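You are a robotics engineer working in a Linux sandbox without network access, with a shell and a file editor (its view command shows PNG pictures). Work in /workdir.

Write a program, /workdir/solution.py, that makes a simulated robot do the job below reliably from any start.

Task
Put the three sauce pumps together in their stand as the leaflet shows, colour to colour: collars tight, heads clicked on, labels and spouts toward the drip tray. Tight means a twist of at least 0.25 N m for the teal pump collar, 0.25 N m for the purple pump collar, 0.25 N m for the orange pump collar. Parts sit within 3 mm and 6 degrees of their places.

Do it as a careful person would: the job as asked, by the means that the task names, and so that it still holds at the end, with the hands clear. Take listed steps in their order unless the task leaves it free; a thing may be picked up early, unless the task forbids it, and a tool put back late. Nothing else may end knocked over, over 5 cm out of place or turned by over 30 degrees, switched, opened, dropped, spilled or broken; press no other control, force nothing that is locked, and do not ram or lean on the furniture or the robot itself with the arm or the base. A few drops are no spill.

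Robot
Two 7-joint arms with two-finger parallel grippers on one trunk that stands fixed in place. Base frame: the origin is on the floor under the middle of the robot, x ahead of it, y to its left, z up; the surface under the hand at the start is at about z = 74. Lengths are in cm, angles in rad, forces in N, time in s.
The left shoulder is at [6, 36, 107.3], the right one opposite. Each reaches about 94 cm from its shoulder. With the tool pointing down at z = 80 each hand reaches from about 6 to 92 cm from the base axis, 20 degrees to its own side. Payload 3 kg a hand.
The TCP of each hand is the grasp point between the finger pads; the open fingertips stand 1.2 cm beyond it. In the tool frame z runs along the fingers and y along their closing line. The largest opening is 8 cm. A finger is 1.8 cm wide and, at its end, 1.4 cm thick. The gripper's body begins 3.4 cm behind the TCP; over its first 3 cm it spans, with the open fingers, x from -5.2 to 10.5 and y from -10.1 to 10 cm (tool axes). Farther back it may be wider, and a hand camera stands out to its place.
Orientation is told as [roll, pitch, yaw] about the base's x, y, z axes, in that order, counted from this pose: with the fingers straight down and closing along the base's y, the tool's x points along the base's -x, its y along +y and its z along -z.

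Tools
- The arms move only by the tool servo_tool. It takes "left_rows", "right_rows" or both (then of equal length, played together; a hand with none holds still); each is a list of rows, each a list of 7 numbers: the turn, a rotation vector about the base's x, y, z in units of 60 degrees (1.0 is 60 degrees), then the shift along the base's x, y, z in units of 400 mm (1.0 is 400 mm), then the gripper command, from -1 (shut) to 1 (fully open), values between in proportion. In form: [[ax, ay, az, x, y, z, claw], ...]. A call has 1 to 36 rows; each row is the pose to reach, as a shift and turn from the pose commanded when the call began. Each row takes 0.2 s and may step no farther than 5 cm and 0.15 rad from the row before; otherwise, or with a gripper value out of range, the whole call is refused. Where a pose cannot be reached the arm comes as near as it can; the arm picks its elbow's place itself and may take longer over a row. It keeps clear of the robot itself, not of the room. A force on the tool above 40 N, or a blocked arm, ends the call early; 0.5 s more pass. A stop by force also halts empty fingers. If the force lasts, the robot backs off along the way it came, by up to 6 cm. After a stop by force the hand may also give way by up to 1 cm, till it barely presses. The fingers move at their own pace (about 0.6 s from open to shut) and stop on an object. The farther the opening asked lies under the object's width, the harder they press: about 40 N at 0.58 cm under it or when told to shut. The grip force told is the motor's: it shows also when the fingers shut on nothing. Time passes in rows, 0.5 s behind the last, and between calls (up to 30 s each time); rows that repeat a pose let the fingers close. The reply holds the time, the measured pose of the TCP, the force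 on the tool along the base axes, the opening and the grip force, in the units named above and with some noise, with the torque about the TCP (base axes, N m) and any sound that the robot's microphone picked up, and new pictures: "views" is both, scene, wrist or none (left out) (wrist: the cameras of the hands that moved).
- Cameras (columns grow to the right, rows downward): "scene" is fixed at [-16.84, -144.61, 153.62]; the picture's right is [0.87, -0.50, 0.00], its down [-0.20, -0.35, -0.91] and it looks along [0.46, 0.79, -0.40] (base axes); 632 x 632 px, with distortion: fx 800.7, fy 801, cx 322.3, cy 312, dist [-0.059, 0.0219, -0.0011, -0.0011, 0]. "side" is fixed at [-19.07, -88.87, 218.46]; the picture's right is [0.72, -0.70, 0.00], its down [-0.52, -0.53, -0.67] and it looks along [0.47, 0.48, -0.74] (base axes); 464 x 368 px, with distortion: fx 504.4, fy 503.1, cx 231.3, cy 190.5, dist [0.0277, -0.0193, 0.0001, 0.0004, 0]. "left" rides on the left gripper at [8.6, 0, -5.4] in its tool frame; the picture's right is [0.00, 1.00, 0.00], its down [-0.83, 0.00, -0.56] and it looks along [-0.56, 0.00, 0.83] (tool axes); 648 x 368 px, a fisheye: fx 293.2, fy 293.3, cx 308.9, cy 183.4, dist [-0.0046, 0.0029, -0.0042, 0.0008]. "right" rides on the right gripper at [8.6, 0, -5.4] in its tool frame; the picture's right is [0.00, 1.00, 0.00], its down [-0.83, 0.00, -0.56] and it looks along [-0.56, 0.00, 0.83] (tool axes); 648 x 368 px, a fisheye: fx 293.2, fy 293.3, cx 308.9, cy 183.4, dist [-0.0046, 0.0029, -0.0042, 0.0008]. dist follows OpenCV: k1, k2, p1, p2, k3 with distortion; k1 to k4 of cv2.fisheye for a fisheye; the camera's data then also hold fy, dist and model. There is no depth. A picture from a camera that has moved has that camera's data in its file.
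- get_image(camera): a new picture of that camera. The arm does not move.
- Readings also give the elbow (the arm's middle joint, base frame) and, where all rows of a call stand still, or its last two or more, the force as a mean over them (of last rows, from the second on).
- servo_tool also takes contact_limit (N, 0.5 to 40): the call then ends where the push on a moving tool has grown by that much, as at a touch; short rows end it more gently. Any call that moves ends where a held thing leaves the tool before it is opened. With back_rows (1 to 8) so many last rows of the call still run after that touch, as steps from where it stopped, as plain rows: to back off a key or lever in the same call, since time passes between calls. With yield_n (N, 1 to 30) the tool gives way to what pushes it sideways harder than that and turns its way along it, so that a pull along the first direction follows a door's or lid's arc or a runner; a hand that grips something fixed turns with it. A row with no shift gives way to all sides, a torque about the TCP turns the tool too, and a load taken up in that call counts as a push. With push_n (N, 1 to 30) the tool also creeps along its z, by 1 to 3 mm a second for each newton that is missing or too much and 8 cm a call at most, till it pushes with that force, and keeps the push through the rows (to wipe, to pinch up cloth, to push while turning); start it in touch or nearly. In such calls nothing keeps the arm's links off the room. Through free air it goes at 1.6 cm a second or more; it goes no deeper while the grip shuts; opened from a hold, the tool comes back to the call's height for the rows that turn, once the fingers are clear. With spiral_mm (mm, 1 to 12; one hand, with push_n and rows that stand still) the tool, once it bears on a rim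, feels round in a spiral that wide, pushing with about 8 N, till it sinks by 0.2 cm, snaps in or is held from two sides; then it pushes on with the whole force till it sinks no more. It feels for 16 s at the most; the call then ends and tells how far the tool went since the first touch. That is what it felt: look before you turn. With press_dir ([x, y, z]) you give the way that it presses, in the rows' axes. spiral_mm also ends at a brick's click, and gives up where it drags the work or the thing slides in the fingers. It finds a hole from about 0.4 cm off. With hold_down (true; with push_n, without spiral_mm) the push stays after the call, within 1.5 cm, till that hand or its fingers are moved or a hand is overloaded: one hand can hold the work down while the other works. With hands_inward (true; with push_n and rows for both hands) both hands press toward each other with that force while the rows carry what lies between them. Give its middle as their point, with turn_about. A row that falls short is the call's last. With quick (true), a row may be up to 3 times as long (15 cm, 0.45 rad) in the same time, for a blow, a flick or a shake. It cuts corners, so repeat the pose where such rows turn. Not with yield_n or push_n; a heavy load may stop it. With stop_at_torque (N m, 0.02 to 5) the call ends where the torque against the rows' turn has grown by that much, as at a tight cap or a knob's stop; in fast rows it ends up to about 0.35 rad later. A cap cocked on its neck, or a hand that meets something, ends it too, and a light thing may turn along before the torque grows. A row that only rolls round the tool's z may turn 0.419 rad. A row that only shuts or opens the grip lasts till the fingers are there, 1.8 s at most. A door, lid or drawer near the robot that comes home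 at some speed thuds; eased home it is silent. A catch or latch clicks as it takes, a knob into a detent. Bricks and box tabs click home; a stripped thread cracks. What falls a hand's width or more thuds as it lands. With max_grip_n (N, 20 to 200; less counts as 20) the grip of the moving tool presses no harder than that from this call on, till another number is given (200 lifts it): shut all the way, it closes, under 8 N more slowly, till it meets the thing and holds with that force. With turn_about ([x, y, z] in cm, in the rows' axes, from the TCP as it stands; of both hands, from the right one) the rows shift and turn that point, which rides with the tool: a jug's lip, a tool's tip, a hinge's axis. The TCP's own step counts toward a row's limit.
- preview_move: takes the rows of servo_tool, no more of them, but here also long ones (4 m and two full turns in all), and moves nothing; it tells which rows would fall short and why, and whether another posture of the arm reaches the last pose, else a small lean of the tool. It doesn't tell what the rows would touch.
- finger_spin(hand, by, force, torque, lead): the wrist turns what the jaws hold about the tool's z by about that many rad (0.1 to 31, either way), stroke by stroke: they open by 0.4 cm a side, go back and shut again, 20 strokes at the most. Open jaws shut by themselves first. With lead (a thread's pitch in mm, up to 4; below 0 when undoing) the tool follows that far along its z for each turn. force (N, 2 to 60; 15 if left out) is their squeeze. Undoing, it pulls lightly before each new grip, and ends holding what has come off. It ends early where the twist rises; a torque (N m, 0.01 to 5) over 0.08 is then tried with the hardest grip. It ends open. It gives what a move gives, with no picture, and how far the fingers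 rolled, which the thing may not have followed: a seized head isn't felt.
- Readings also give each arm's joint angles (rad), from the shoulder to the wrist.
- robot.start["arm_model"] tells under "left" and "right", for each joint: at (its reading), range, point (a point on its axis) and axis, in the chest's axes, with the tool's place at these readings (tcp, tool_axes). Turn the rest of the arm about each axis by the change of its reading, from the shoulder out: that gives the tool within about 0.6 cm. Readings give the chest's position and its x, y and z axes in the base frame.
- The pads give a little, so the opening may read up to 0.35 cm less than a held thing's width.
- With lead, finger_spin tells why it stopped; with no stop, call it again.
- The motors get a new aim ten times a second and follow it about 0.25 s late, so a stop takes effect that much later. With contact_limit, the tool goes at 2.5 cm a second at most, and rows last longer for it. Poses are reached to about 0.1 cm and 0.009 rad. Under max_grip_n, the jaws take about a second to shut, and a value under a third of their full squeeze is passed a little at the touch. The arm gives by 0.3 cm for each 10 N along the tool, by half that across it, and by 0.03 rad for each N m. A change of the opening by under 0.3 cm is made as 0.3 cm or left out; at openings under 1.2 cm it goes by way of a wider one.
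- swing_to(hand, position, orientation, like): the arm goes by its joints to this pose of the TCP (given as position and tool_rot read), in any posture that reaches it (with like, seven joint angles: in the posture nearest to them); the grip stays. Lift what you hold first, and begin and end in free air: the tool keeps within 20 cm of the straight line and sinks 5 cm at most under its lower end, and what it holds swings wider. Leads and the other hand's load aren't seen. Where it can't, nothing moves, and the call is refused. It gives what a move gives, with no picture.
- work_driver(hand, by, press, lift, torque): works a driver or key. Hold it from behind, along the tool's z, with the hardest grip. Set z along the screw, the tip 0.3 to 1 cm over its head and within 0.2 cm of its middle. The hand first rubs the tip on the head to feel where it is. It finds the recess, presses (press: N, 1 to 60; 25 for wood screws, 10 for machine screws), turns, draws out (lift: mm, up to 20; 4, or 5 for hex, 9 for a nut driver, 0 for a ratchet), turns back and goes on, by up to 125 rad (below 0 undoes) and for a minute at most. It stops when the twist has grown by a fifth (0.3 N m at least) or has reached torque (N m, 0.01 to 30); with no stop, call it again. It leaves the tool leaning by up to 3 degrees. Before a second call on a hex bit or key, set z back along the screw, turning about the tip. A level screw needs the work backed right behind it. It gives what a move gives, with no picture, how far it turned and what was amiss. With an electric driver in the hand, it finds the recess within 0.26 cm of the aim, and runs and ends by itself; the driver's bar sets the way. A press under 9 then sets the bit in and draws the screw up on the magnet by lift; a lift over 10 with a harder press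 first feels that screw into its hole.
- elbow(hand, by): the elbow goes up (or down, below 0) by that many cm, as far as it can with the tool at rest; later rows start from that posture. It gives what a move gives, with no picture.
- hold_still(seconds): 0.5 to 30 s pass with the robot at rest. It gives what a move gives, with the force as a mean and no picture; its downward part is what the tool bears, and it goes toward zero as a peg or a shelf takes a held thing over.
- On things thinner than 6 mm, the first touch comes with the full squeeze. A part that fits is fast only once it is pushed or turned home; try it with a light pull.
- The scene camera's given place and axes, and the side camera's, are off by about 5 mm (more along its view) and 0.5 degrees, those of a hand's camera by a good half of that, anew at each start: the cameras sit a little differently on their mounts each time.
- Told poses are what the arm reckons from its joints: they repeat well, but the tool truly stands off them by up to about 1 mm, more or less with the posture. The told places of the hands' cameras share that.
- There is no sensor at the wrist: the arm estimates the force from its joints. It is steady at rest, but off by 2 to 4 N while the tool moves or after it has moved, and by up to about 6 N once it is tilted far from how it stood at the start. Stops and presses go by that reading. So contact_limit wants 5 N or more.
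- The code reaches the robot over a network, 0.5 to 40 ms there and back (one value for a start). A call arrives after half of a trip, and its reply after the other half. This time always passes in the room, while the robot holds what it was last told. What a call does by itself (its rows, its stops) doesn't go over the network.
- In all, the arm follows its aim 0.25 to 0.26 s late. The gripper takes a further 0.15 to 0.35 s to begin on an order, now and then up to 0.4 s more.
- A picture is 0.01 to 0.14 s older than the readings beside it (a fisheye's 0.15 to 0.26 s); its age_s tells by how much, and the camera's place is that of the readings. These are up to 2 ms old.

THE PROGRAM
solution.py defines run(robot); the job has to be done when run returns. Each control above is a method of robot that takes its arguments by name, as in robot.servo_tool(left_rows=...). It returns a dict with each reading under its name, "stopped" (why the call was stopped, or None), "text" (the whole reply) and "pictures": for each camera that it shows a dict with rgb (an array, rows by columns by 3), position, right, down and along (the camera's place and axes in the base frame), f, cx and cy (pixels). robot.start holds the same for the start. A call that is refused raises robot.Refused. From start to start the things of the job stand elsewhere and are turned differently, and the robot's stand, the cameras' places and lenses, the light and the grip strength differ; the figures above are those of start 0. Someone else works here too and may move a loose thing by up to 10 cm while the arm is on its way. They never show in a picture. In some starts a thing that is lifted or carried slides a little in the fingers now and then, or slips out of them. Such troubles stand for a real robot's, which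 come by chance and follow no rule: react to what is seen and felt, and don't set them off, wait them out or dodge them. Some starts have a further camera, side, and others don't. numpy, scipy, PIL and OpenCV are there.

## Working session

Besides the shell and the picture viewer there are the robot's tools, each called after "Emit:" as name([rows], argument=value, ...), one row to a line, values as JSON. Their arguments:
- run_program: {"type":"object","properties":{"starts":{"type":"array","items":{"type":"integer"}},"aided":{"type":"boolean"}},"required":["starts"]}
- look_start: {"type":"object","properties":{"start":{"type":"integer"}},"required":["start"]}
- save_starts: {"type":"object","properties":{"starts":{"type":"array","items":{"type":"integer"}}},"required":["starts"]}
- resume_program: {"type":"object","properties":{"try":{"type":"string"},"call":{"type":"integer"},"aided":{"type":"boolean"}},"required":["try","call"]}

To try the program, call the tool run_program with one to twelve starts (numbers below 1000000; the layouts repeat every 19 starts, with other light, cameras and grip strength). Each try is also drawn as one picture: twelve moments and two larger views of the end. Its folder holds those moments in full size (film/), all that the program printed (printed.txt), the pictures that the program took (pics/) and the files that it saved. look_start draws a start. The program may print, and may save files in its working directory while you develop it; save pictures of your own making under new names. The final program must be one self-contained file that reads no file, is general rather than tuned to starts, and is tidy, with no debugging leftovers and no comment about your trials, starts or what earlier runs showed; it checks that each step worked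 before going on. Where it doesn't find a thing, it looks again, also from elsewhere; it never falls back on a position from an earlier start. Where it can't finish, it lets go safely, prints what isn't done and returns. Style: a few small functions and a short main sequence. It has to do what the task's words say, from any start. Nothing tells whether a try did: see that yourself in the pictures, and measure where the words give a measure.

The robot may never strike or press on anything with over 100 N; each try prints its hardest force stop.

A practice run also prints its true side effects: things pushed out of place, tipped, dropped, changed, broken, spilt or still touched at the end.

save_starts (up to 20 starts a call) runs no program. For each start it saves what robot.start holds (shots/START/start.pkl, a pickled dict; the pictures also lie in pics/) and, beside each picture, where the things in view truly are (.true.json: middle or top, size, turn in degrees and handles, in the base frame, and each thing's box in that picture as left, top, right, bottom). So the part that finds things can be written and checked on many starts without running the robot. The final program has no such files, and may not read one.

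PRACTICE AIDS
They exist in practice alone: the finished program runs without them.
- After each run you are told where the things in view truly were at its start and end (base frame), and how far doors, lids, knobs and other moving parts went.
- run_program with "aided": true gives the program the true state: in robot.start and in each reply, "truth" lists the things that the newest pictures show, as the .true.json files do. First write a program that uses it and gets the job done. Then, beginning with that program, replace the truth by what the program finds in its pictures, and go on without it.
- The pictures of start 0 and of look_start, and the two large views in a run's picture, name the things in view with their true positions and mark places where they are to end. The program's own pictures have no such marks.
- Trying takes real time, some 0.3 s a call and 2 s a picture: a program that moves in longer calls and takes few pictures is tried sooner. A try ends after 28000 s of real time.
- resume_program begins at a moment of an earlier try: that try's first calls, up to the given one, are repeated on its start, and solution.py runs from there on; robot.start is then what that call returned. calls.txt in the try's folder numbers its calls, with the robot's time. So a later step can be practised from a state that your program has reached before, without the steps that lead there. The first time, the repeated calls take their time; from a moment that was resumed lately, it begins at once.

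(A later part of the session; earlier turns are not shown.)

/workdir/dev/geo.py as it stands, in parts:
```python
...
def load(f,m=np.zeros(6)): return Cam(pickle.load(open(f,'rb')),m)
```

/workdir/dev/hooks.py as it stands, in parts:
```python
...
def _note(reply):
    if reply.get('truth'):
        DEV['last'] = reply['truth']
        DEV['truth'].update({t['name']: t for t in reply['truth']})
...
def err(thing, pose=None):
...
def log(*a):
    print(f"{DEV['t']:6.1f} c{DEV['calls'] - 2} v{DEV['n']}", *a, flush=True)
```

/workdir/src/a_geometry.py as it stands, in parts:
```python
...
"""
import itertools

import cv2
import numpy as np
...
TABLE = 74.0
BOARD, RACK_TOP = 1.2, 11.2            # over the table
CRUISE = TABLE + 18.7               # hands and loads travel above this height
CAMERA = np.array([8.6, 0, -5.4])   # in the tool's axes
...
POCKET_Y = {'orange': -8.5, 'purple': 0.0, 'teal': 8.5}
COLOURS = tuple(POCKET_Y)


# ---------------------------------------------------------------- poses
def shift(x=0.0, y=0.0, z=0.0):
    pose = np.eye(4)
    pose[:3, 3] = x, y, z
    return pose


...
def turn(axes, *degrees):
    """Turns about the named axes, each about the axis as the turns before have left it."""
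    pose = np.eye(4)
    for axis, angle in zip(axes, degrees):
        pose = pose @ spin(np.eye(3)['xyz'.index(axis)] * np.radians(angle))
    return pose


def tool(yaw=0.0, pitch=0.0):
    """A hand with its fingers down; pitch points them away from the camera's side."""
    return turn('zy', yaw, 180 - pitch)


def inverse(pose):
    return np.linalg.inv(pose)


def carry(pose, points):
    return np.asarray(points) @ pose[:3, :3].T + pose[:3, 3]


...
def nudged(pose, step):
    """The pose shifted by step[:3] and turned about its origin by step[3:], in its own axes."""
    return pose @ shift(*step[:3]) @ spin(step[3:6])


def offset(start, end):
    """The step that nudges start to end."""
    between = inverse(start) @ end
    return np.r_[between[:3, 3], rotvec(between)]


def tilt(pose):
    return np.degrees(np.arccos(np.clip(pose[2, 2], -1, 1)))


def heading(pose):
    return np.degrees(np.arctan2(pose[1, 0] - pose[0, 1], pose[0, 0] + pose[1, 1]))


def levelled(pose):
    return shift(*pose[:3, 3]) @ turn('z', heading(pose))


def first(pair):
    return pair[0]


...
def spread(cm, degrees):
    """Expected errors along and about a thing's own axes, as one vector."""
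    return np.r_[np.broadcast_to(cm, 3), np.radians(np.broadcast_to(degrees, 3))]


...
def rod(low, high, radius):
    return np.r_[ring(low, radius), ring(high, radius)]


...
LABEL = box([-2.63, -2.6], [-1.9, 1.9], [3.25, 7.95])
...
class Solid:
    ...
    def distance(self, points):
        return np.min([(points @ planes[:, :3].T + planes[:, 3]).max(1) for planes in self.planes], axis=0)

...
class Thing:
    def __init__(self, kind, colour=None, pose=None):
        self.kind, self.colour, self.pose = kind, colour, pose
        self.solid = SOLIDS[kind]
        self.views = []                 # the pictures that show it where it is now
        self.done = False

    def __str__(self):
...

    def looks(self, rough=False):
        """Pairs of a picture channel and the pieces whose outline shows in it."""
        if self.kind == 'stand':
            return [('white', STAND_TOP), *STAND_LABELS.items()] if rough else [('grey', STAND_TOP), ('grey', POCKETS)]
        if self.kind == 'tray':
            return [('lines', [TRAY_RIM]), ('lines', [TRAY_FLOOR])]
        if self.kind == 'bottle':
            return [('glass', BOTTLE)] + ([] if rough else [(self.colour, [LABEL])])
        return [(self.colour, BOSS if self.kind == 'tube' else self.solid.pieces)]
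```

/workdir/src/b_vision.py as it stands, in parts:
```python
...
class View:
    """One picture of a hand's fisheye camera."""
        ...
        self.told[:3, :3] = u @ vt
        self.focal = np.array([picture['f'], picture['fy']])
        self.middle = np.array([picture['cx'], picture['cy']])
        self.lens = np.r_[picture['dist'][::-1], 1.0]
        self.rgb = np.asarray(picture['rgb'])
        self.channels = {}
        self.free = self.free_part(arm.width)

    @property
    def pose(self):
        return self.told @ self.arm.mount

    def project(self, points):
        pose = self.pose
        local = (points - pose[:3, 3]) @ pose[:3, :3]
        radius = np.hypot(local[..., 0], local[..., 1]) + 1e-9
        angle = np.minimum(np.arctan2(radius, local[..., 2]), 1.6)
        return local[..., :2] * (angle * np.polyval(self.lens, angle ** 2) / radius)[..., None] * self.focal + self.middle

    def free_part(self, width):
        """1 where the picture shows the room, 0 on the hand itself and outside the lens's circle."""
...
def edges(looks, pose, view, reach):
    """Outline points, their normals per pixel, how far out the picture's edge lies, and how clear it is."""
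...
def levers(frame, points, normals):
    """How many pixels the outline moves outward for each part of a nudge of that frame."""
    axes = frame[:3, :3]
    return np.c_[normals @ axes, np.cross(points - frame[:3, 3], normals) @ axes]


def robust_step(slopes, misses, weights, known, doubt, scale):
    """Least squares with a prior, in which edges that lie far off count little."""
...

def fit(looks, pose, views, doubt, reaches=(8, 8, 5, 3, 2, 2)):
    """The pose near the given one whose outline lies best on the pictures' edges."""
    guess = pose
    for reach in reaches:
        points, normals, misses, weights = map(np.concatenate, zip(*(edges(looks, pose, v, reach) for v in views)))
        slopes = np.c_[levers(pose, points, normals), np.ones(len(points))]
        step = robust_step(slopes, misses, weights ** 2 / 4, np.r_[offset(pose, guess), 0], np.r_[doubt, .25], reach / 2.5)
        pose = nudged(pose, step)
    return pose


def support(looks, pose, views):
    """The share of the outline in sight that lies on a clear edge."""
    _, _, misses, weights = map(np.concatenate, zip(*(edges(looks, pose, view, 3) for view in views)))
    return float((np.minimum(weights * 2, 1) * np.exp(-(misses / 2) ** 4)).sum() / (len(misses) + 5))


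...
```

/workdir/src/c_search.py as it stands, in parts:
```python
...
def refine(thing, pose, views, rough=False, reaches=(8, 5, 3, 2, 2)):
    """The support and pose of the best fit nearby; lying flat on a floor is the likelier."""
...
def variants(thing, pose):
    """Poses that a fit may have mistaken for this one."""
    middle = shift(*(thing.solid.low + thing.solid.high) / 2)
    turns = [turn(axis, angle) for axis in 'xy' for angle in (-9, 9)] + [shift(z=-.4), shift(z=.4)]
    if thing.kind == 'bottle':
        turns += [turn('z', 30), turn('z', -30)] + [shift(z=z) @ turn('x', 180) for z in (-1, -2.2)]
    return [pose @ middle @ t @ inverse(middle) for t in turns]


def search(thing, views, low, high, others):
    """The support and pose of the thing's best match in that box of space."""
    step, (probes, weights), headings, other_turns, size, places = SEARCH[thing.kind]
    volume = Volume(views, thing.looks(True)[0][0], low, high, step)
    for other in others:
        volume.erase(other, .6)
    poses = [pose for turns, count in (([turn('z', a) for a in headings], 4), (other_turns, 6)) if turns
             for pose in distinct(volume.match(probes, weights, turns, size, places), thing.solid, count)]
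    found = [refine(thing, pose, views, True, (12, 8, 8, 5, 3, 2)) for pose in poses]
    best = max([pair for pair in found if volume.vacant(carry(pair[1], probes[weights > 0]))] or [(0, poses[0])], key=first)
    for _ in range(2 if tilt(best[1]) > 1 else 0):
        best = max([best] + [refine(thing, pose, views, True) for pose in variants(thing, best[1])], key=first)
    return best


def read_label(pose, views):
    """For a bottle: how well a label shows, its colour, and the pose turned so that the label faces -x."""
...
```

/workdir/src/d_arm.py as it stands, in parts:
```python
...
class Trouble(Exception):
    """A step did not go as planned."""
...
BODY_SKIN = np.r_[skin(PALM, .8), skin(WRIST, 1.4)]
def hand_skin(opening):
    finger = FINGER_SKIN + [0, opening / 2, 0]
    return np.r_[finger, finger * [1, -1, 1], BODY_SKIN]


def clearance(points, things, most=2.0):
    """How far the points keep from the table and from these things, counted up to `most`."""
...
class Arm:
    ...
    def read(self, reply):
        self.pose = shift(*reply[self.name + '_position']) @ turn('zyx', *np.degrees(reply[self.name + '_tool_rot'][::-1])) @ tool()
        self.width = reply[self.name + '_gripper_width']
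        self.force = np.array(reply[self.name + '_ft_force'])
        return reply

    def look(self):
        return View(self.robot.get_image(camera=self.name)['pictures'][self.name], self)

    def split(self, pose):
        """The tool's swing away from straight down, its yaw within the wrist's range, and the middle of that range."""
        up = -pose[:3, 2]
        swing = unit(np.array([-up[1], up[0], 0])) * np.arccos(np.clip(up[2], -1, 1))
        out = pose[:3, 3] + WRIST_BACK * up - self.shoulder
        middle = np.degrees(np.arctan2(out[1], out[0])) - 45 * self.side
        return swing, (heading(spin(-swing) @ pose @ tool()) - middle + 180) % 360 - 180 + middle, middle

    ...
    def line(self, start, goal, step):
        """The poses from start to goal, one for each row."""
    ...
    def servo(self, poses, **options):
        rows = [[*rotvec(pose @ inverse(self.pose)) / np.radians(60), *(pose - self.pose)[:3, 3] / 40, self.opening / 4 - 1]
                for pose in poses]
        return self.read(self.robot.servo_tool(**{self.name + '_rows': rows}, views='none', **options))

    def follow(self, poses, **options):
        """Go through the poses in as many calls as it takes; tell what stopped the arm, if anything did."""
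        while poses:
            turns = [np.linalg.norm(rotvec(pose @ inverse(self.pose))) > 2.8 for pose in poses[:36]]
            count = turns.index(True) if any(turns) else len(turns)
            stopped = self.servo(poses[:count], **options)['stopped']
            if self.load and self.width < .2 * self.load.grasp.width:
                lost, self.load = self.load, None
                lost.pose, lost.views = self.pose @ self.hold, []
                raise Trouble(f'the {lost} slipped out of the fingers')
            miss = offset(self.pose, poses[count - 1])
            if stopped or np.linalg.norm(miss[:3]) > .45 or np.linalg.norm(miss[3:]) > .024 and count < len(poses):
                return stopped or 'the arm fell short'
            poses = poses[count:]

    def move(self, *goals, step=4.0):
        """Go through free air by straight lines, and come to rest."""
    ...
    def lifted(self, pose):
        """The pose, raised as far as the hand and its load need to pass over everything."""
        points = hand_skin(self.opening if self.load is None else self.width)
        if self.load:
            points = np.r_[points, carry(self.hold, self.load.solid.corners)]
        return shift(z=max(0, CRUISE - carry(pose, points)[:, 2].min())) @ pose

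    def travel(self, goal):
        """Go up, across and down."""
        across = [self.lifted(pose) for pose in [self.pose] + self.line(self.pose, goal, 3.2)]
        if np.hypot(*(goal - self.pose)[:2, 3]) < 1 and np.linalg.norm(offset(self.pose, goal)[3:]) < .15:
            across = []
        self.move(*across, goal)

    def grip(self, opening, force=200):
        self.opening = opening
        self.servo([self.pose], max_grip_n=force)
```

```bash
cd /workdir; python - <<'E'
p='/workdir/src/c_search.py'; s=open(p).read()
s=s.replace("""    if thing.kind == 'bottle':
        turns += [turn('z', 30), turn('z', -30)] + [shift(z=z) @ turn('x', 180) for z in (-1, -2.2)]
""","""    turns += {'bottle': [turn('z', 30), turn('z', -30)] + [shift(z=z) @ turn('x', 180) for z in (-1, -2.2)],
              'stand': [turn('z', 180)]}.get(thing.kind, [])
""")
s=s.replace("for _ in range(2 if tilt(best[1]) > 1 else 0):","for _ in range(2 if tilt(best[1]) > 1 or best[0] < .6 else 0):")
open(p,'w').write(s)
p='/workdir/src/a_geometry.py'; s=open(p).read()
s=s.replace("import itertools\n","import itertools\nfrom collections import namedtuple\n")
s=s.replace("""        self.done = False
""","""        self.grasp = None
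        self.seated = False
""")
s=s.replace("""    def looks(self, rough=False):""","""    @property
    def middle(self):
        return carry(self.pose, (self.solid.low + self.solid.high) / 2)

    def looks(self, rough=False):""")
s=s.replace("([] if rough else [(self.colour, [LABEL])])","([(self.colour, [LABEL])] if self.colour and not rough else [])")
s=s.replace("COLOURS = tuple(POCKET_Y)\n","COLOURS = tuple(POCKET_Y)\nSEAT_Z = {'tray': 1.0, 'bottle': 1.0, 'tube': 11.8, 'collar': 10.4, 'head': 14.5}\n")
open(p,'w').write(s)
E
cat > src/e_scene.py <<'E'


# ---------------------------------------------------------------- the scene

AROUND = (180, 108, 36, -36, -108)
FOUND = {'stand': .55, 'tray': .5, 'bottle': .48, 'tube': .4, 'collar': .62, 'head': .62}


class Scene:
    def __init__(self, robot):
        self.right, self.left = self.arms = Arm(robot, 'right'), Arm(robot, 'left')
        self.stand, self.rack, self.leaflet = Thing('stand'), Thing('rack'), Thing('leaflet')
        self.parts = [Thing('tray')] + [Thing('bottle') for _ in COLOURS]
        self.parts += [Thing(kind, colour) for kind in ('tube', 'collar', 'head') for colour in COLOURS]

    def every(self, *kinds):
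        return [part for kind in kinds for part in self.parts if part.kind == kind]

    def part(self, kind, colour):
        return next(part for part in self.every(kind) if part.colour == colour)

    def known(self, but=None):
        return [t for t in (self.stand, self.rack, self.leaflet, *self.parts) if t.pose is not None and t is not but]

    def seat(self, part):
        """Where the part belongs."""
        x, y = (-3.55, 0) if part.kind == 'tray' else (3.1, POCKET_Y[part.colour])
        return self.stand.pose @ shift(x, y, SEAT_Z[part.kind])

    def use(self, arm):
        """Get the other arm out of the way."""
        for other in self.arms:
            if other is not arm and np.linalg.norm(offset(other.pose, other.home)[:3]) > 2:
                other.travel(other.home)
        return arm

    def viewpoint(self, arm, target, azimuth, distance):
        """A pose from which the camera looks down at the target, from that side as far as the arm gets there."""
        for elevation, aside in itertools.product((56, 64, 72, 80, 90), (0, 30, -30)):
            camera = carry(shift(*target) @ turn('zy', azimuth + aside, -elevation), [distance, 0, 0])
            pose = arm.lifted(shift(*camera) @ tool(azimuth + aside + 180, 60 - elevation) @ shift(*-CAMERA))
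            if arm.spare(pose) > 1 and clearance(carry(pose, hand_skin(8)), self.known()) > 1.5:
                return pose

    def survey(self, target, distance, azimuths, arm=None):
        """Pictures of a place from several sides."""
        arm = arm or (self.left if target[1] > 0 else self.right)
        poses = [self.viewpoint(arm, target, azimuth, distance) for azimuth in azimuths]
        poses = sorted((pose for pose in poses if pose is not None), key=lambda pose: arm.split(pose)[1])
        if not poses:
            raise Trouble('no view of that place is within reach')
        if arm.split(arm.pose)[1] > arm.split(poses[len(poses) // 2])[1]:
            poses.reverse()
        if not arm.load:
            arm.opening = 8.0
        views = []
        for pose in poses:
            self.use(arm).travel(pose)
            views.append(arm.look())
        return views

    def find_stand(self, views):
        for centre in ((65, 0), (65, 25), (65, -25), None):
            score, pose = search(self.stand, views, [35, -50, TABLE + .6], [95, 50, TABLE + 2.1], [])
            log('stand', round(score, 2), err(self.stand, pose))
            if score > FOUND['stand']:
                self.stand.pose = shift(*pose[:2, 3], TABLE) @ turn('z', heading(pose))
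                return
            if centre:
                views = self.survey([*centre, TABLE], 36, (180, 130, -130))
        raise Trouble('the stand is not to be seen')

    def calibrate(self, arm):
        views = self.survey(self.stand.middle, 24, (180, 100, -100, 20 * arm.side), arm)
        self.stand.pose = levelled(calibrate(self.stand, arm, views))
        log('calibrated', arm.name, err(self.stand), offset(np.eye(4), arm.mount) * [1, 1, 1, 57, 57, 57], support(self.stand.looks(), self.stand.pose, views))
        return views

    def match(self, part, views, centre, radius):
        top = {'tray': 4.5, 'bottle': 13.5, 'tube': 15}.get(part.kind, 6)
        if np.linalg.norm(centre[:2] - self.stand.middle[:2]) < radius + 8:
            top = max(top, SEAT_Z[part.kind] + part.solid.high[2] + 1)
        return search(part, views, [*centre[:2] - radius, TABLE], [*centre[:2] + radius, TABLE + top], self.known(part))

    def scan(self, parts, centre, radius):
        """Look for the parts around that place, and again from nearer where a match is doubtful."""
        views = self.survey([*centre[:2], TABLE + 4], 18 + .65 * radius, AROUND)
        for part in parts:
            shown, (score, pose) = views, self.match(part, views, centre, radius)
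            log('scan', part, round(score, 2), err(part, pose))
            if FOUND[part.kind] * .55 < score < FOUND[part.kind] + .1 or score > FOUND[part.kind] and tilt(pose) > 8:
                middle = carry(pose, part.solid.corners.mean(0))
                shown = self.survey(middle, 24, (180, 90, 0, -90))
                score, pose = self.match(part, shown, middle, 4 + np.ptp(part.solid.corners, axis=0).max() / 2)
                log('  near', part, round(score, 2), err(part, pose))
            if score > FOUND[part.kind]:
                part.pose, part.views = pose, shown

    def find(self, part):
        """Look where the part was last, then all over the table."""
        places = [] if part.pose is None else [(part.middle, 14 + 9 * (part.kind == 'tray'))]
        places += [(carry(self.stand.pose, [x, y, 0]), 25) for x, y in ((-4, 0), (-2, 32), (-2, -30))]
        part.pose = None
        for centre, radius in places:
            self.scan([part], centre, radius)
            if part.views:
                return
        raise Trouble(f'the {part} is not to be seen')

    def identify(self, bottle):
        """Find the bottle's label, looking at each of its sides if need be; tell whether it showed."""
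        score, colour, pose = read_label(bottle.pose, bottle.views)
        if score < .55:
            bottle.views = bottle.views + self.survey(bottle.middle, 22, heading(bottle.pose) + np.arange(0, 360, 90))
            score, colour, pose = read_label(refine(bottle, bottle.pose, bottle.views, True)[1], bottle.views)
        taken = [other.colour for other in self.every('bottle') if other is not bottle]
        log('label', colour, round(score, 2))
        if score > .3 and colour not in taken:
            bottle.colour, bottle.pose, bottle.labelled = colour, pose, True
        return bottle.labelled

    def place_rack(self):
        """The rack stands under the tubes that hang in it."""
        tubes = [tube.pose[:3, 3] for tube in self.every('tube') if tube.views and tube.pose[2, 3] > TABLE + 9]
        if len(tubes) > 1:
            dx, dy, _ = np.linalg.svd(tubes - np.mean(tubes, axis=0))[2][0]
            self.rack.pose = shift(*np.mean(tubes, axis=0)) @ turn('z', np.degrees(np.arctan2(dy, dx)) - 90)
E
cat > src/f_plan.py <<'E'


# ---------------------------------------------------------------- planning

Grasp = namedtuple('Grasp', 'pose width opening cost final')    # final: the part can be finished in this grasp


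def pinch(tip, yaw, pitch):
    """The tool over a thing's axis, with the lowest corner of the fingertips at that height."""
    return shift(z=tip + 1.2 * np.cos(np.radians(pitch)) + .9 * np.sin(np.radians(abs(pitch)))) @ tool(yaw, pitch)


GRASPS = {
    'tray': [Grasp(turn('z', wall) @ shift(-2.3, y) @ pinch(.68, yaw, 0), .1, 2.4, abs(y), True)
             for wall in (0, 180) for y in (0, 2, -2, 4, -4) for yaw in (90, -90)],
    'bottle': [Grasp(shift(z=7.9) @ tool(yaw, pitch), 5.2, 6.6, abs(pitch) / 40 + (yaw != 0) * .3, True)
               for yaw in range(0, 360, 90) for pitch in (0, 10, -10, 20, -20, 30, -30, 45, -45, 55, -55, 65, -65)],
    'tube': [Grasp(pinch(.45, yaw, pitch), 1.3, 3.0, abs(pitch) / 30, True)
             for yaw in range(0, 360, 15) for pitch in (0, 10, 20, 30, 45, -45, 60)],
    'collar': [Grasp(pinch(1.2 if pitch == 0 else .7, yaw, pitch), 3.9, 5.2, abs(pitch) / 30, pitch == 0)
               for yaw in range(0, 360, 15) for pitch in (0, 15, -15, 30, -30, 45, -45)],
    'head': [Grasp(pinch(1.2 if pitch == 0 else .9, back + yaw, pitch), 2.55, 4.0, abs(pitch) / 30 + abs(yaw) / 60, pitch == 0)
             for back in (0, 180) for yaw in (0, 15, -15, 30, -30) for pitch in (0, 15, -15, 30, -30)]}
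SYMMETRY = {'tray': 180, 'bottle': 360, 'tube': 15, 'collar': 15, 'head': 360}
Plan = namedtuple('Plan', 'cost arm grasp goal')


def effort(arm, pose, opening, obstacles):
    """How awkward it is for the hand to come straight down to that pose; infinite where it can't."""
    spare = min(arm.spare(pose), arm.spare(shift(z=max(CRUISE + 6 - pose[2, 3], 6)) @ pose))
    if spare < 0:
        return np.inf
    points = carry(pose, hand_skin(opening))
    near = [thing for thing in obstacles if np.hypot(*(thing.middle - pose[:3, 3])[:2]) < 45]
    room = clearance(np.concatenate([points + [0, 0, z] for z in (0, 2.5, 5, 9)]), near)
    room = min(room, points[-len(BODY_SKIN):, 2].min() - TABLE - BOARD)
    if room < .1:
        return np.inf
    swing, yaw, middle = arm.split(pose)
    return .6 / room + 4 / (spare + 1) + ((yaw - middle - 25 * arm.side) / 130) ** 2 + 2 * swing @ swing


def plan(scene, part, goals, grasps, obstacles):
    """The easiest way to take the part where it lies and to set it down at one of the goals, or None."""
    plans = []
    for arm in scene.arms:
        efforts = {}
        for grasp in grasps:
            taking = grasp.cost + effort(arm, part.pose @ grasp.pose, grasp.opening, obstacles)
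            for goal in goals if taking < np.inf else ():
                pose = goal @ grasp.pose
                key = (pose.round(2) + 0).tobytes()
                if key not in efforts:
                    efforts[key] = effort(arm, pose, grasp.opening, obstacles)
                plans.append(Plan(taking + efforts[key], arm, grasp, goal))
    return min((option for option in plans if option.cost < np.inf), key=first, default=None)


def plan_seating(scene, part, obstacles=None):
    goals = [scene.seat(part) @ turn('z', yaw) for yaw in range(0, 360, SYMMETRY[part.kind])]
    return plan(scene, part, goals, [grasp for grasp in GRASPS[part.kind] if grasp.final], obstacles or scene.known(part))


def plan_staging(scene, part):
    """Stand the part on the bare table in front of the stand, where both hands can get at it."""
    others = scene.known(part)
    spots = [scene.stand.pose @ shift(x, y) for x in (-19, -23) for y in (0, -4, 4, -9, 9)]
    around = rod(2.5, 2.6, 5)
    spot = max(spots, key=lambda spot: min(7, *(t.solid.distance(carry(inverse(t.pose) @ spot, around)).min() for t in others)))
    return plan(scene, part, [spot @ turn('z', yaw) for yaw in range(0, 360, 30)], GRASPS[part.kind], others)
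E
cat > src/g_steps.py <<'E'


# ---------------------------------------------------------------- handling

ENTRY = {'tray': 1.7, 'bottle': 2.0, 'tube': 8.8, 'collar': 5.4, 'head': 1.3}   # from first meeting the seat to sitting in it


def lower(arm, goal, limit, beyond=0.0, step=.3):
    """Go straight to the goal, or that far beyond it, till something pushes back; tell the height left."""
    end = shift(z=-beyond) @ goal
    stopped = arm.follow(arm.line(arm.pose, end, step), contact_limit=limit)
    log('   lower', round(arm.pose[2, 3] - goal[2, 3], 2), arm.force, stopped)
    return arm.pose[2, 3] - goal[2, 3]


def confirm(part, view):
    """Refit a loose part with one more picture, which has to show it about where it was."""
    looks = part.looks()
    fresh = fit(looks, part.pose, [view], spread([1, 1, .3], [3, 3, 15]))
    score, moved = support(looks, fresh, [view]), offset(part.pose, fresh)
    log('   confirm', round(score, 2), moved * [1, 1, 1, 57, 57, 57])
    if score < FOUND[part.kind] * .7 or np.linalg.norm(moved[:3]) > 1:
        part.views = []
        raise Trouble(f'the {part} is not where it was')
    part.views = part.views[-6:] + [view]
    score, pose = refine(part, part.pose, part.views, reaches=(5, 3, 2, 2))
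    part.pose = pose
    log('   refit', round(score, 2), err(part))


def take(scene, arm, part, grasp):
    scene.use(arm).opening = grasp.opening
    over = carry(part.pose, part.solid.corners)[:, 2].max() + 2.8 - (part.pose @ grasp.pose)[2, 3]
    for height in (over + 7, over):
        arm.travel(shift(z=height) @ part.pose @ grasp.pose)
        confirm(part, arm.look())
    goal = part.pose @ grasp.pose
    arm.move(shift(z=over) @ goal)
    if lower(arm, goal, 8, step=.45) > .35:
        part.views = []
        raise Trouble(f'the fingers met something over the {part}')
    arm.grip(0, 20 if part.kind == 'tube' else 45)
    log('   grip', arm.width, arm.force)
    part.views, part.grasp = [], grasp
    if not grasp.width - .45 < arm.width < grasp.width + .35:
        raise Trouble(f'the fingers missed the {part}')
    arm.load, arm.hold = part, centred(inverse(arm.pose) @ part.pose, grasp)


def centred(hold, grasp):
    """The pose in the hand once the fingers have squared the part up between them."""
    error = offset(np.eye(4), hold @ grasp.pose) * [1, 0, 1, 0, 1, 0]
    return nudged(np.eye(4), error) @ inverse(grasp.pose)


def sight_load(arm, view):
    """Measure how the part sits in the hand."""
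    part, at = arm.load, arm.pose
    looks = [(name, [piece if piece is LABEL else piece for piece in pieces]) for name, pieces in part.looks()]
    pose = fit(looks, at @ arm.hold, [view], spread([.3, .1, .3], [1, 4, 1]), pivot=at)
    log('   in hand', round(support(looks, pose, [view]), 2), offset(np.eye(4), inverse(at) @ pose @ inverse(arm.hold)) * [1, 1, 1, 57, 57, 57], 'was', err(part, at @ arm.hold), 'now', err(part, pose))
    arm.hold = inverse(at) @ pose


def sight_seat(scene, part, view):
    """Where the part has to go, as this picture shows it."""
    stand = scene.stand
    stand.pose = fit(stand.looks(), stand.pose, [view], spread([.2, .2, .03], [.05, .05, .5]), (5, 3, 2, 2))
    log('   stand', round(support(stand.looks(), stand.pose, [view]), 2), err(stand))
    stand.pose = shift(*stand.pose[:2, 3], TABLE) @ turn('z', heading(stand.pose))
    seat = scene.seat(part)
    if part.kind in ('collar', 'head'):
        under = scene.part('tube' if part.kind == 'collar' else 'collar', part.colour)
        under.pose = fit(under.looks(), scene.seat(under), [view], spread([.15, .15, .03], .1), (5, 3, 2, 2))
        log('   under', round(support(under.looks(), under.pose, [view]), 2), err(under))
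        seat[:2, 3] = under.pose[:2, 3]
    return seat


def let_go(arm):
    part, arm.load = arm.load, None
    part.pose = arm.pose @ arm.hold
    arm.grip(part.grasp.opening)
    arm.move(arm.lifted(shift(z=5) @ arm.pose), step=2.5)


def stage(scene, part):
    way = plan_staging(scene, part)
    if not way:
        raise Trouble(f'no hand can get at the {part}')
    log('stage', part, way.arm.name, round(way.cost, 1), way.arm.split(part.pose @ way.grasp.pose)[:2], way.goal[:3, 3])
    arm = way.arm
    take(scene, arm, part, way.grasp)
    arm.travel(shift(z=2) @ way.goal @ inverse(arm.hold))
    sight_load(arm, arm.look())
    arm.move(shift(z=1) @ way.goal @ inverse(arm.hold))
    lower(arm, way.goal @ inverse(arm.hold), 6, .8, .2)
    let_go(arm)
    part.views = [arm.look()]
    confirm(part, part.views[0])


def insert(scene, arm, part, twist):
    """Bring the held part over its seat, and lower it in."""
    entry, rest = ENTRY[part.kind], {'collar': .7, 'head': .87}.get(part.kind, 0)
    for attempt in range(3):
        arm.travel(shift(z=entry + 1.2) @ scene.seat(part) @ twist @ inverse(arm.hold))
        view = arm.look()
        sight_load(arm, view)
        goal = sight_seat(scene, part, view) @ twist @ inverse(arm.hold)
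        arm.move(shift(z=entry + .7) @ goal)
        gap = lower(arm, shift(z=rest) @ goal, 6, .7)
        if gap > .25:
            arm.servo([arm.pose] * 2, push_n=9, spiral_mm=4, press_dir=[0, 0, -1])
            gap = lower(arm, shift(z=rest + arm.pose[2, 3] * 0 + goal[2, 3] - arm.pose[2, 3]) @ arm.pose, 6, .5)
        if gap <= .25:
            return goal
        arm.move(shift(z=entry + 1.2 - rest - gap) @ arm.pose, step=1.5)
    raise Trouble(f'the {part} does not go in')


def tighten(arm, part):
    for _ in range(3):
        reply = arm.read(arm.robot.finger_spin(hand=arm.name, by=20, force=20, torque=.45, lead=3.0))
        log('   spin', reply['stopped'], arm.pose[:3, 3])
        if 'torque asked for' in (reply['stopped'] or ''):
            return
    raise Trouble(f'the {part} does not come tight')


def click(arm, part, goal):
    reply = arm.servo(arm.line(arm.pose, shift(z=-.6) @ goal, .15), contact_limit=28)
    log('   click', arm.pose[2, 3] - goal[2, 3], arm.force, reply['stopped'])
    arm.follow(arm.line(arm.pose, shift(z=.1) @ arm.pose, .3))


def seat(scene, part, way):
    log('seat', part, way.arm.name, round(way.cost, 1), way.arm.split(part.pose @ way.grasp.pose)[:2], way.arm.split(way.goal @ way.grasp.pose)[:2])
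    arm, twist = way.arm, inverse(scene.seat(part)) @ way.goal
    take(scene, arm, part, way.grasp)
    goal = insert(scene, arm, part, twist)
    if part.kind == 'collar':
        tighten(arm, part)
    if part.kind == 'head':
        click(arm, part, goal)
    let_go(arm)
    view = arm.look()
    part.pose = fit(part.looks(), scene.seat(part) @ twist, [view], spread([.3, .3, .1], [2, 2, 8]))
    log('   seated', round(support(part.looks(), part.pose, [view]), 2), offset(scene.seat(part) @ twist, part.pose) * [1, 1, 1, 57, 57, 57], err(part))
    part.pose, part.views, part.seated = scene.seat(part), [view], True


def recover(arm):
    if arm.load:
        raise Trouble('giving up with a load')
    arm.grip(max(arm.opening, arm.width + 1.2, 2.4))
    arm.move(arm.lifted(arm.pose), step=2)


def deliver(scene, part):
    for attempt in range(6):
        try:
            if not part.views:
                part.labelled = False
                scene.find(part)
            labelled = part.kind != 'bottle' or part.labelled or scene.identify(part)
            way = plan_seating(scene, part) if labelled else None
            if way:
                return seat(scene, part, way)
            stage(scene, part)
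        except Trouble as trouble:
            log('TROUBLE', trouble)
            for arm in scene.arms:
                recover(arm)
    raise Trouble(f'the {part} is not in its place')


def clear_the_way(scene):
    """Collars and heads that the hand could not get at beside standing bottles are put aside first."""
    bottles = [Thing('bottle', pose=scene.seat(Thing('bottle', colour))) for colour in COLOURS]
    for part in scene.every('collar', 'head'):
        obstacles = scene.known(part) + bottles
        if part.views and not plan(scene, part, [part.pose], [g for g in GRASPS[part.kind] if g.final], obstacles):
            try:
                stage(scene, part)
            except Trouble as trouble:
                log('TROUBLE', trouble)
                for arm in scene.arms:
                    recover(arm)


def run(robot):
    _note(robot.start)
    scene = Scene(robot)
    scene.find_stand([View(robot.start['pictures'][arm.name], arm) for arm in scene.arms])
    scene.leaflet.pose = scene.stand.pose
    scene.calibrate(scene.right)
    scene.scan(scene.every('collar', 'head', 'tube'), carry(scene.stand.pose, [0, -30, 0]), 22)
    scene.place_rack()
    scene.calibrate(scene.left)
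    scene.scan(scene.every('bottle', 'tray'), carry(scene.stand.pose, [-2, 32, 0]), 26)
    deliver(scene, scene.every('tray')[0])
    clear_the_way(scene)
    for bottle in scene.every('bottle'):
        if bottle.views:
            scene.identify(bottle)
    for bottle in sorted(scene.every('bottle'), key=lambda bottle: POCKET_Y.get(bottle.colour, 99)):
        deliver(scene, bottle)
    for part in scene.every('tube', 'collar', 'head'):
        deliver(scene, part)
    for arm in scene.arms:
        arm.travel(arm.home)
E
python - <<'E'
p='/workdir/src/a_geometry.py'; s=open(p).read()
s=s.replace("        self.seated = False\n","        self.labelled = False           # whether it is known on which side a bottle's label is\n        self.seated = False\n")
open(p,'w').write(s)
p='/workdir/src/b_vision.py'; s=open(p).read()
old=s[s.index("def fit(looks"):s.index("def support(")]
new='''def fit(looks, pose, views, doubt, reaches=(8, 8, 5, 3, 2, 2), pivot=None):
    """The pose near the given one whose outline lies best on the pictures' edges.

    The doubt is told in the thing's own axes, or in those of the pivot.
    """
    frame = guess = pose if pivot is None else pivot
    inside = inverse(frame) @ pose
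    for reach in reaches:
        points, normals, misses, weights = map(np.concatenate, zip(*(edges(looks, frame @ inside, v, reach) for v in views)))
        slopes = np.c_[levers(frame, points, normals), np.ones(len(points))]
        frame = nudged(frame, robust_step(slopes, misses, weights ** 2 / 4, np.r_[offset(frame, guess), 0],
                                          np.r_[doubt, .25], reach / 2.5))
    return frame @ inside


'''
s=s.replace(old,new); open(p,'w').write(s)
p='/workdir/src/d_arm.py'; s=open(p).read()
s=s.replace("if self.load and self.width < .2 * self.load.grasp.width:","if self.load and self.width < .5 * self.load.grasp.width - .02:")
open(p,'w').write(s)
E
cat > dev/plantest.py <<'E'
import pickle,glob,sys,time
for f in sorted(glob.glob('/workdir/src/[a-g]_*.py')): exec(compile(open(f).read(),f,'exec'))
np.set_printoptions(precision=2,suppress=True,linewidth=220)
NAMES={'bottle':'{} tasting bottle','collar':'{} pump collar','head':'{} pump head','tube':'{} pump tube','tray':'steel drip tray','stand':'pump stand'}
MID={'bottle':[0,0,5.4],'collar':[0,0,1],'head':[-2.35,0,1.3],'tube':[0,0,-2.4],'tray':[0,0,.8],'stand':[0,0,1.5]}
def tp(T,th):
    t=T[NAMES[th.kind].format(th.colour)]
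    c=np.array(t['centre']); R=turn('z',t['yaw']+90)
    if t['tilt']>2:
        S=np.array(T['pump stand']['centre']); rel=c-S
        if th.kind=='collar': R=turn('x',-t['tilt'] if rel[1]>-30 else t['tilt'])
        if th.kind=='bottle': R=turn('x',-t['tilt'] if rel[1]>30 else t['tilt'])@turn('z',90)
        if th.kind=='tray': R=R
        if th.kind=='head': R=turn('x',-90)@turn('z',180)
    return shift(*c)@R@shift(*-np.array(MID[th.kind]))
class R: pass
for s in (eval(sys.argv[1]) if len(sys.argv)>1 else range(19)):
    T=pickle.load(open(f'/workdir/data/truth{s}.pkl','rb')); r=R(); r.start=pickle.load(open(f'/workdir/shots/{s}/start.pkl','rb'))
    sc=Scene(r); t0=time.time()
    for b,c in zip(sc.every('bottle'),COLOURS): b.colour=c
    for th in [sc.stand]+sc.parts: th.pose=tp(T,th); th.views=[1]
    sc.leaflet.pose=sc.stand.pose; sc.place_rack(); out=[]
    def desc(part,w):
        a=w.arm; p0=a.split(part.pose@w.grasp.pose); p1=a.split(w.goal@w.grasp.pose)
        return f"{a.name[0]}{w.cost:.1f}({p0[1]:.0f}/{np.degrees(np.linalg.norm(p0[0])):.0f}>{p1[1]:.0f}/{np.degrees(np.linalg.norm(p1[0])):.0f})"
    def stg(part):
        w=plan_staging(sc,part)
        if not w: out.append(f'{part.kind[:2]}{(part.colour or " ")[0]} NOSTAGE'); return False
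        out.append(f'{part.kind[:2]}{(part.colour or " ")[0]} stage '+desc(part,w)); part.pose=w.goal; return True
    for k,part in enumerate(sc.parts):
        if k==1:
            bottles=[Thing('bottle',pose=sc.seat(Thing('bottle',c))) for c in COLOURS]
            for q in sc.every('collar','head'):
                if not plan(sc,q,[q.pose],[g for g in GRASPS[q.kind] if g.final],sc.known(q)+bottles): out.append('early'); stg(q)
        w=plan_seating(sc,part)
        if not w and stg(part): w=plan_seating(sc,part)
        out.append(f'{part.kind[:2]}{(part.colour or " ")[0]} '+(desc(part,w) if w else 'FAIL')); part.pose=sc.seat(part)
    print(s,' | '.join(out),f'{time.time()-t0:.0f}s',flush=True)
E
export OMP_NUM_THREADS=1 OPENBLAS_NUM_THREADS=1; (python dev/plantest.py 'range(0,10)' > tmp/o1 2>&1 &  python dev/plantest.py 'range(10,19)' > tmp/o2 2>&1; wait); cat tmp/o1 tmp/o2
```

```text
0 tr  l5.4(-69/0>-90/0) | early | coo stage r3.1(21/15>45/15) | boo l5.3(10/30>-180/30) | bop l7.7(-107/0>0/0) | bot l4.2(94/0>-90/0) | tuo r3.5(15/0>30/0) | tup r3.6(30/0>45/0) | tut r3.9(15/0>45/0) | coo r2.5(60/0>30/0) | cop r2.4(11/0>45/0) | cot r3.0(0/0>45/0) | heo r1.2(0/0>0/0) | hep r1.7(-42/0>0/0) | het r1.7(0/0>0/0) 5s
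1 tr  l3.0(-5/0>-90/0) | early | coo stage r5.9(-76/17>75/15) | early | cop stage r2.9(6/15>60/15) | boo l2.9(-23/0>-180/0) | bop l2.3(-90/0>-90/0) | bot l2.6(-27/0>0/0) | tuo r3.8(30/0>45/0) | tup r4.2(30/10>45/10) | tut r4.9(15/20>45/20) | coo r3.2(60/0>45/0) | cop l2.6(-60/0>-45/0) | cot stage r1.6(-0/0>60/0) | cot l2.5(-60/0>-45/0) | heo r1.6(0/0>0/0) | hep r4.2(124/0>-30/0) | het l2.4(0/0>0/0) 7s
2 tr  l3.1(-63/0>-90/0) | early | coo stage r2.4(90/28>60/0) | early | cot NOSTAGE | boo l3.1(-79/10>0/10) | bop l2.4(-64/0>0/0) | bot l4.2(11/0>-180/0) | tuo r3.8(30/0>45/0) | tup r4.2(30/10>45/10) | tut r4.9(15/20>45/20) | coo r2.7(60/0>45/0) | cop r3.7(-0/0>60/0) | cot NOSTAGE | cot FAIL | heo r1.9(102/0>0/0) | hep r3.2(-7/0>180/0) | het l3.2(-64/0>-180/0) 6s
3 tr  l3.5(-89/0>-90/0) | early | coo stage r3.6(104/24>45/15) | early | het NOSTAGE | boo l7.3(90/35>-0/55) | bop l4.2(-84/10>-0/10) | bot l3.2(-12/10>-90/10) | tuo r4.1(15/10>30/10) | tup r4.4(15/10>30/10) | tut r4.9(-0/20>45/20) | coo r2.8(60/0>45/0) | cop r4.1(75/25>45/0) | cot stage r1.3(11/0>60/0) | cot l3.3(-60/0>-45/0) | heo r1.7(0/0>0/0) | hep r2.7(124/0>0/0) | het NOSTAGE | het FAIL 5s
4 tr  l3.1(-80/0>-90/0) | early | coo stage r2.7(90/20>60/15) | early | cop NOSTAGE | early | cot stage r3.5(2/15>75/15) | boo l2.7(35/10>-90/10) | bop l2.6(-90/0>-90/0) | bot l2.8(-126/0>0/0) | tuo r3.6(30/0>45/0) | tup r4.0(30/10>45/10) | tut r4.3(15/10>45/10) | coo r3.0(60/0>45/0) | cop NOSTAGE | cop FAIL | cot l2.6(-60/0>-45/0) | heo r1.6(0/0>0/0) | hep r2.7(65/0>165/0) | het r5.7(90/0>0/0) 7s
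5 tr  l3.3(-92/0>-90/0) | boo l6.7(-186/10>-90/10) | bop l2.9(-73/0>-0/0) | bot l3.2(-113/0>0/0) | tuo r3.5(15/0>45/0) | tup r3.7(30/0>45/0) | tut r4.0(15/10>45/10) | coo r3.5(119/0>45/0) | cop r2.5(11/0>45/0) | cot r3.5(-0/0>45/0) | heo r2.6(-18/0>165/0) | hep r2.4(26/0>180/0) | het r2.1(0/0>0/0) 5s
6 tr  l3.4(-97/0>-90/0) | early | coo NOSTAGE | early | het NOSTAGE | boo l8.1(90/35>-0/55) | bop l3.0(59/0>-90/0) | bot l3.3(-133/0>0/0) | tuo r3.5(15/0>45/0) | tup r3.7(30/0>45/0) | tut r4.0(15/10>45/10) | coo NOSTAGE | coo FAIL | cop r2.9(-0/0>45/0) | cot r3.0(14/0>45/0) | heo r1.3(0/0>0/0) | hep r1.5(0/0>0/0) | het NOSTAGE | het FAIL 5s
7 tr  l3.0(-23/0>-90/0) | boo l3.3(-73/20>0/20) | bop l8.6(90/45>0/45) | bot stage l4.4(-90/17>-60/45) | bot l2.6(30/0>-90/0) | tuo r3.5(15/0>45/0) | tup r3.7(30/0>45/0) | tut r4.0(15/10>45/10) | coo r2.4(22/0>45/0) | cop r4.6(-6/0>45/0) | cot r3.2(-0/0>45/0) | heo r1.3(-0/0>0/0) | hep r2.5(-6/0>180/0) | het r2.1(0/0>0/0) 5s
8 tr  l3.4(-105/0>-90/0) | early | coo stage r3.3(104/19>75/15) | boo l2.7(77/0>-90/0) | bop l3.8(-96/0>0/0) | bot l2.3(-81/0>0/0) | tuo r3.8(30/0>45/0) | tup r4.2(30/10>45/10) | tut r4.9(15/20>45/20) | coo r2.7(60/0>45/0) | cop r3.3(27/0>60/0) | cot stage r1.3(9/0>75/0) | cot l2.5(-60/0>-45/0) | heo r1.6(0/0>0/0) | hep r2.4(0/0>0/0) | het l2.9(-86/0>-165/0) 7s
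9 tr  l3.6(-117/0>-90/0) | early | cop stage r2.7(3/15>75/15) | boo l3.3(-89/0>0/0) | bop l2.5(81/0>-90/0) | bot l2.2(-26/0>0/0) | tuo r3.8(30/0>45/0) | tup r4.2(30/10>45/10) | tut r4.9(15/20>45/20) | coo r3.0(-0/0>45/0) | cop l2.6(-60/0>-45/0) | cot stage r1.2(13/0>75/0) | cot l2.5(-60/0>-45/0) | heo r1.6(0/0>0/0) | hep r2.4(0/0>0/0) | het l2.9(-168/0>15/0) 7s
10 tr  l6.2(-83/0>-90/0) | early | coo stage r2.7(105/27>45/0) | boo l4.5(-80/20>-0/20) | bop l2.9(2/10>-90/10) | bot l3.0(-102/0>-90/0) | tuo r4.2(17/10>30/10) | tup r4.7(17/10>30/10) | tut r5.2(17/20>30/20) | coo r3.0(60/0>45/0) | cop r5.0(25/0>45/0) | cot stage r1.7(1/0>60/0) | cot l2.9(-60/0>-45/0) | heo r1.8(2/0>0/0) | hep r4.1(2/0>0/0) | het stage r1.8(123/0>60/0) | het l2.1(-120/0>0/0) 6s
11 tr  l3.5(-92/0>-90/0) | boo stage l4.3(-186/20>-90/20) | boo r2.1(-0/0>90/0) | bop l3.3(-22/20>-90/20) | bot l2.8(-92/0>-90/0) | tuo r4.1(15/10>30/10) | tup r4.4(15/10>30/10) | tut r4.9(-0/20>45/20) | coo r3.6(4/0>45/0) | cop r3.2(16/0>45/0) | cot stage r1.7(0/0>60/0) | cot l3.3(-60/0>-45/0) | heo r1.6(0/0>0/0) | hep r2.1(-0/0>0/0) | het stage r1.2(17/0>60/0) | het l3.4(-90/0>-150/0) 6s
12 tr  l3.0(-6/0>-90/0) | early | cot NOSTAGE | boo l3.3(-80/10>-0/10) | bop l2.1(-52/0>-90/0) | bot l2.5(78/0>-90/0) | tuo r3.6(30/0>45/0) | tup r4.0(30/10>45/10) | tut r4.3(15/10>45/10) | coo r4.3(60/27>45/0) | cop r4.4(-90/34>45/0) | cot NOSTAGE | cot FAIL | heo r1.7(0/0>0/0) | hep r2.6(62/0>165/0) | het r4.6(-0/0>0/0) 5s
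13 tr  l3.6(-117/0>-90/0) | early | coo stage r2.2(90/27>60/0) | early | cop NOSTAGE | early | cot stage r4.8(-7/15>60/15) | boo l3.4(-32/10>-180/10) | bop l2.1(-87/0>-90/0) | bot l2.5(58/0>-90/0) | tuo r3.6(30/0>45/0) | tup r4.0(30/10>45/10) | tut r4.3(15/10>45/10) | coo r3.0(60/0>45/0) | cop NOSTAGE | cop FAIL | cot l2.6(-60/0>-45/0) | heo r1.5(28/0>0/0) | hep r1.8(0/0>0/0) | het r4.6(-0/0>0/0) 7s
14 tr  r3.5(34/0>90/0) | early | cot NOSTAGE | boo l5.9(-96/30>-90/30) | bop l4.0(-32/10>0/10) | bot l2.3(-105/0>-90/0) | tuo r3.5(15/0>30/0) | tup r3.6(30/0>45/0) | tut r3.9(15/0>45/0) | coo r2.5(26/0>30/0) | cop r2.4(4/0>45/0) | cot NOSTAGE | cot FAIL | heo r2.0(0/0>0/0) | hep r1.7(-44/0>0/0) | het r1.7(0/0>0/0) 5s
15 tr  l3.2(-77/0>-90/0) | boo l2.0(-45/10>0/10) | bop l2.7(-72/0>0/0) | bot l3.3(-150/0>0/0) | tuo r3.8(30/0>45/0) | tup r4.2(30/10>45/10) | tut r4.9(15/20>45/20) | coo r6.5(-54/0>45/0) | cop r3.7(-0/0>60/0) | cot stage r1.2(25/0>60/0) | cot l2.5(-60/0>-45/0) | heo r1.6(57/0>0/0) | hep r3.2(64/0>150/0) | het l2.9(21/0>15/0) 6s
16 tr  l3.4(-107/0>-90/0) | early | coo stage r2.2(1/0>75/0) | boo l2.6(12/0>-90/0) | bop l3.6(1/0>-180/0) | bot l3.5(-110/0>0/0) | tuo r3.8(28/0>45/0) | tup r4.2(28/10>45/10) | tut r4.9(13/20>45/20) | coo r2.7(60/0>45/0) | cop r4.3(75/26>60/0) | cot stage r1.2(23/0>60/0) | cot l2.5(-60/0>-45/0) | heo r1.6(50/0>0/0) | hep r2.4(-2/0>0/0) | het l4.0(29/0>30/0) 7s
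17 tr  l4.5(-98/0>-90/0) | early | coo stage r3.2(-3/15>60/15) | boo l2.4(-24/10>0/10) | bop l2.4(-52/0>0/0) | bot l2.6(-33/0>0/0) | tuo r3.8(30/0>45/0) | tup r4.2(30/10>45/10) | tut r4.9(15/20>45/20) | coo r2.7(60/0>45/0) | cop r3.3(23/0>60/0) | cot stage r1.4(14/0>60/0) | cot l2.5(-60/0>-45/0) | heo r1.6(0/0>0/0) | hep r2.4(0/0>0/0) | het l2.4(0/0>0/0) 7s
18 tr  l3.3(-94/0>-90/0) | boo l2.6(-93/0>0/0) | bop l2.2(-117/0>-90/0) | bot l3.3(-124/0>0/0) | tuo r3.8(30/0>45/0) | tup r4.2(30/10>45/10) | tut r4.9(15/20>45/20) | coo r4.7(27/0>45/0) | cop r3.7(-0/0>60/0) | cot stage r1.6(-0/0>60/0) | cot l2.5(-60/0>-45/0) | heo r1.6(0/0>0/0) | hep r2.4(0/0>0/0) | het l2.4(0/0>0/0) 6s
```

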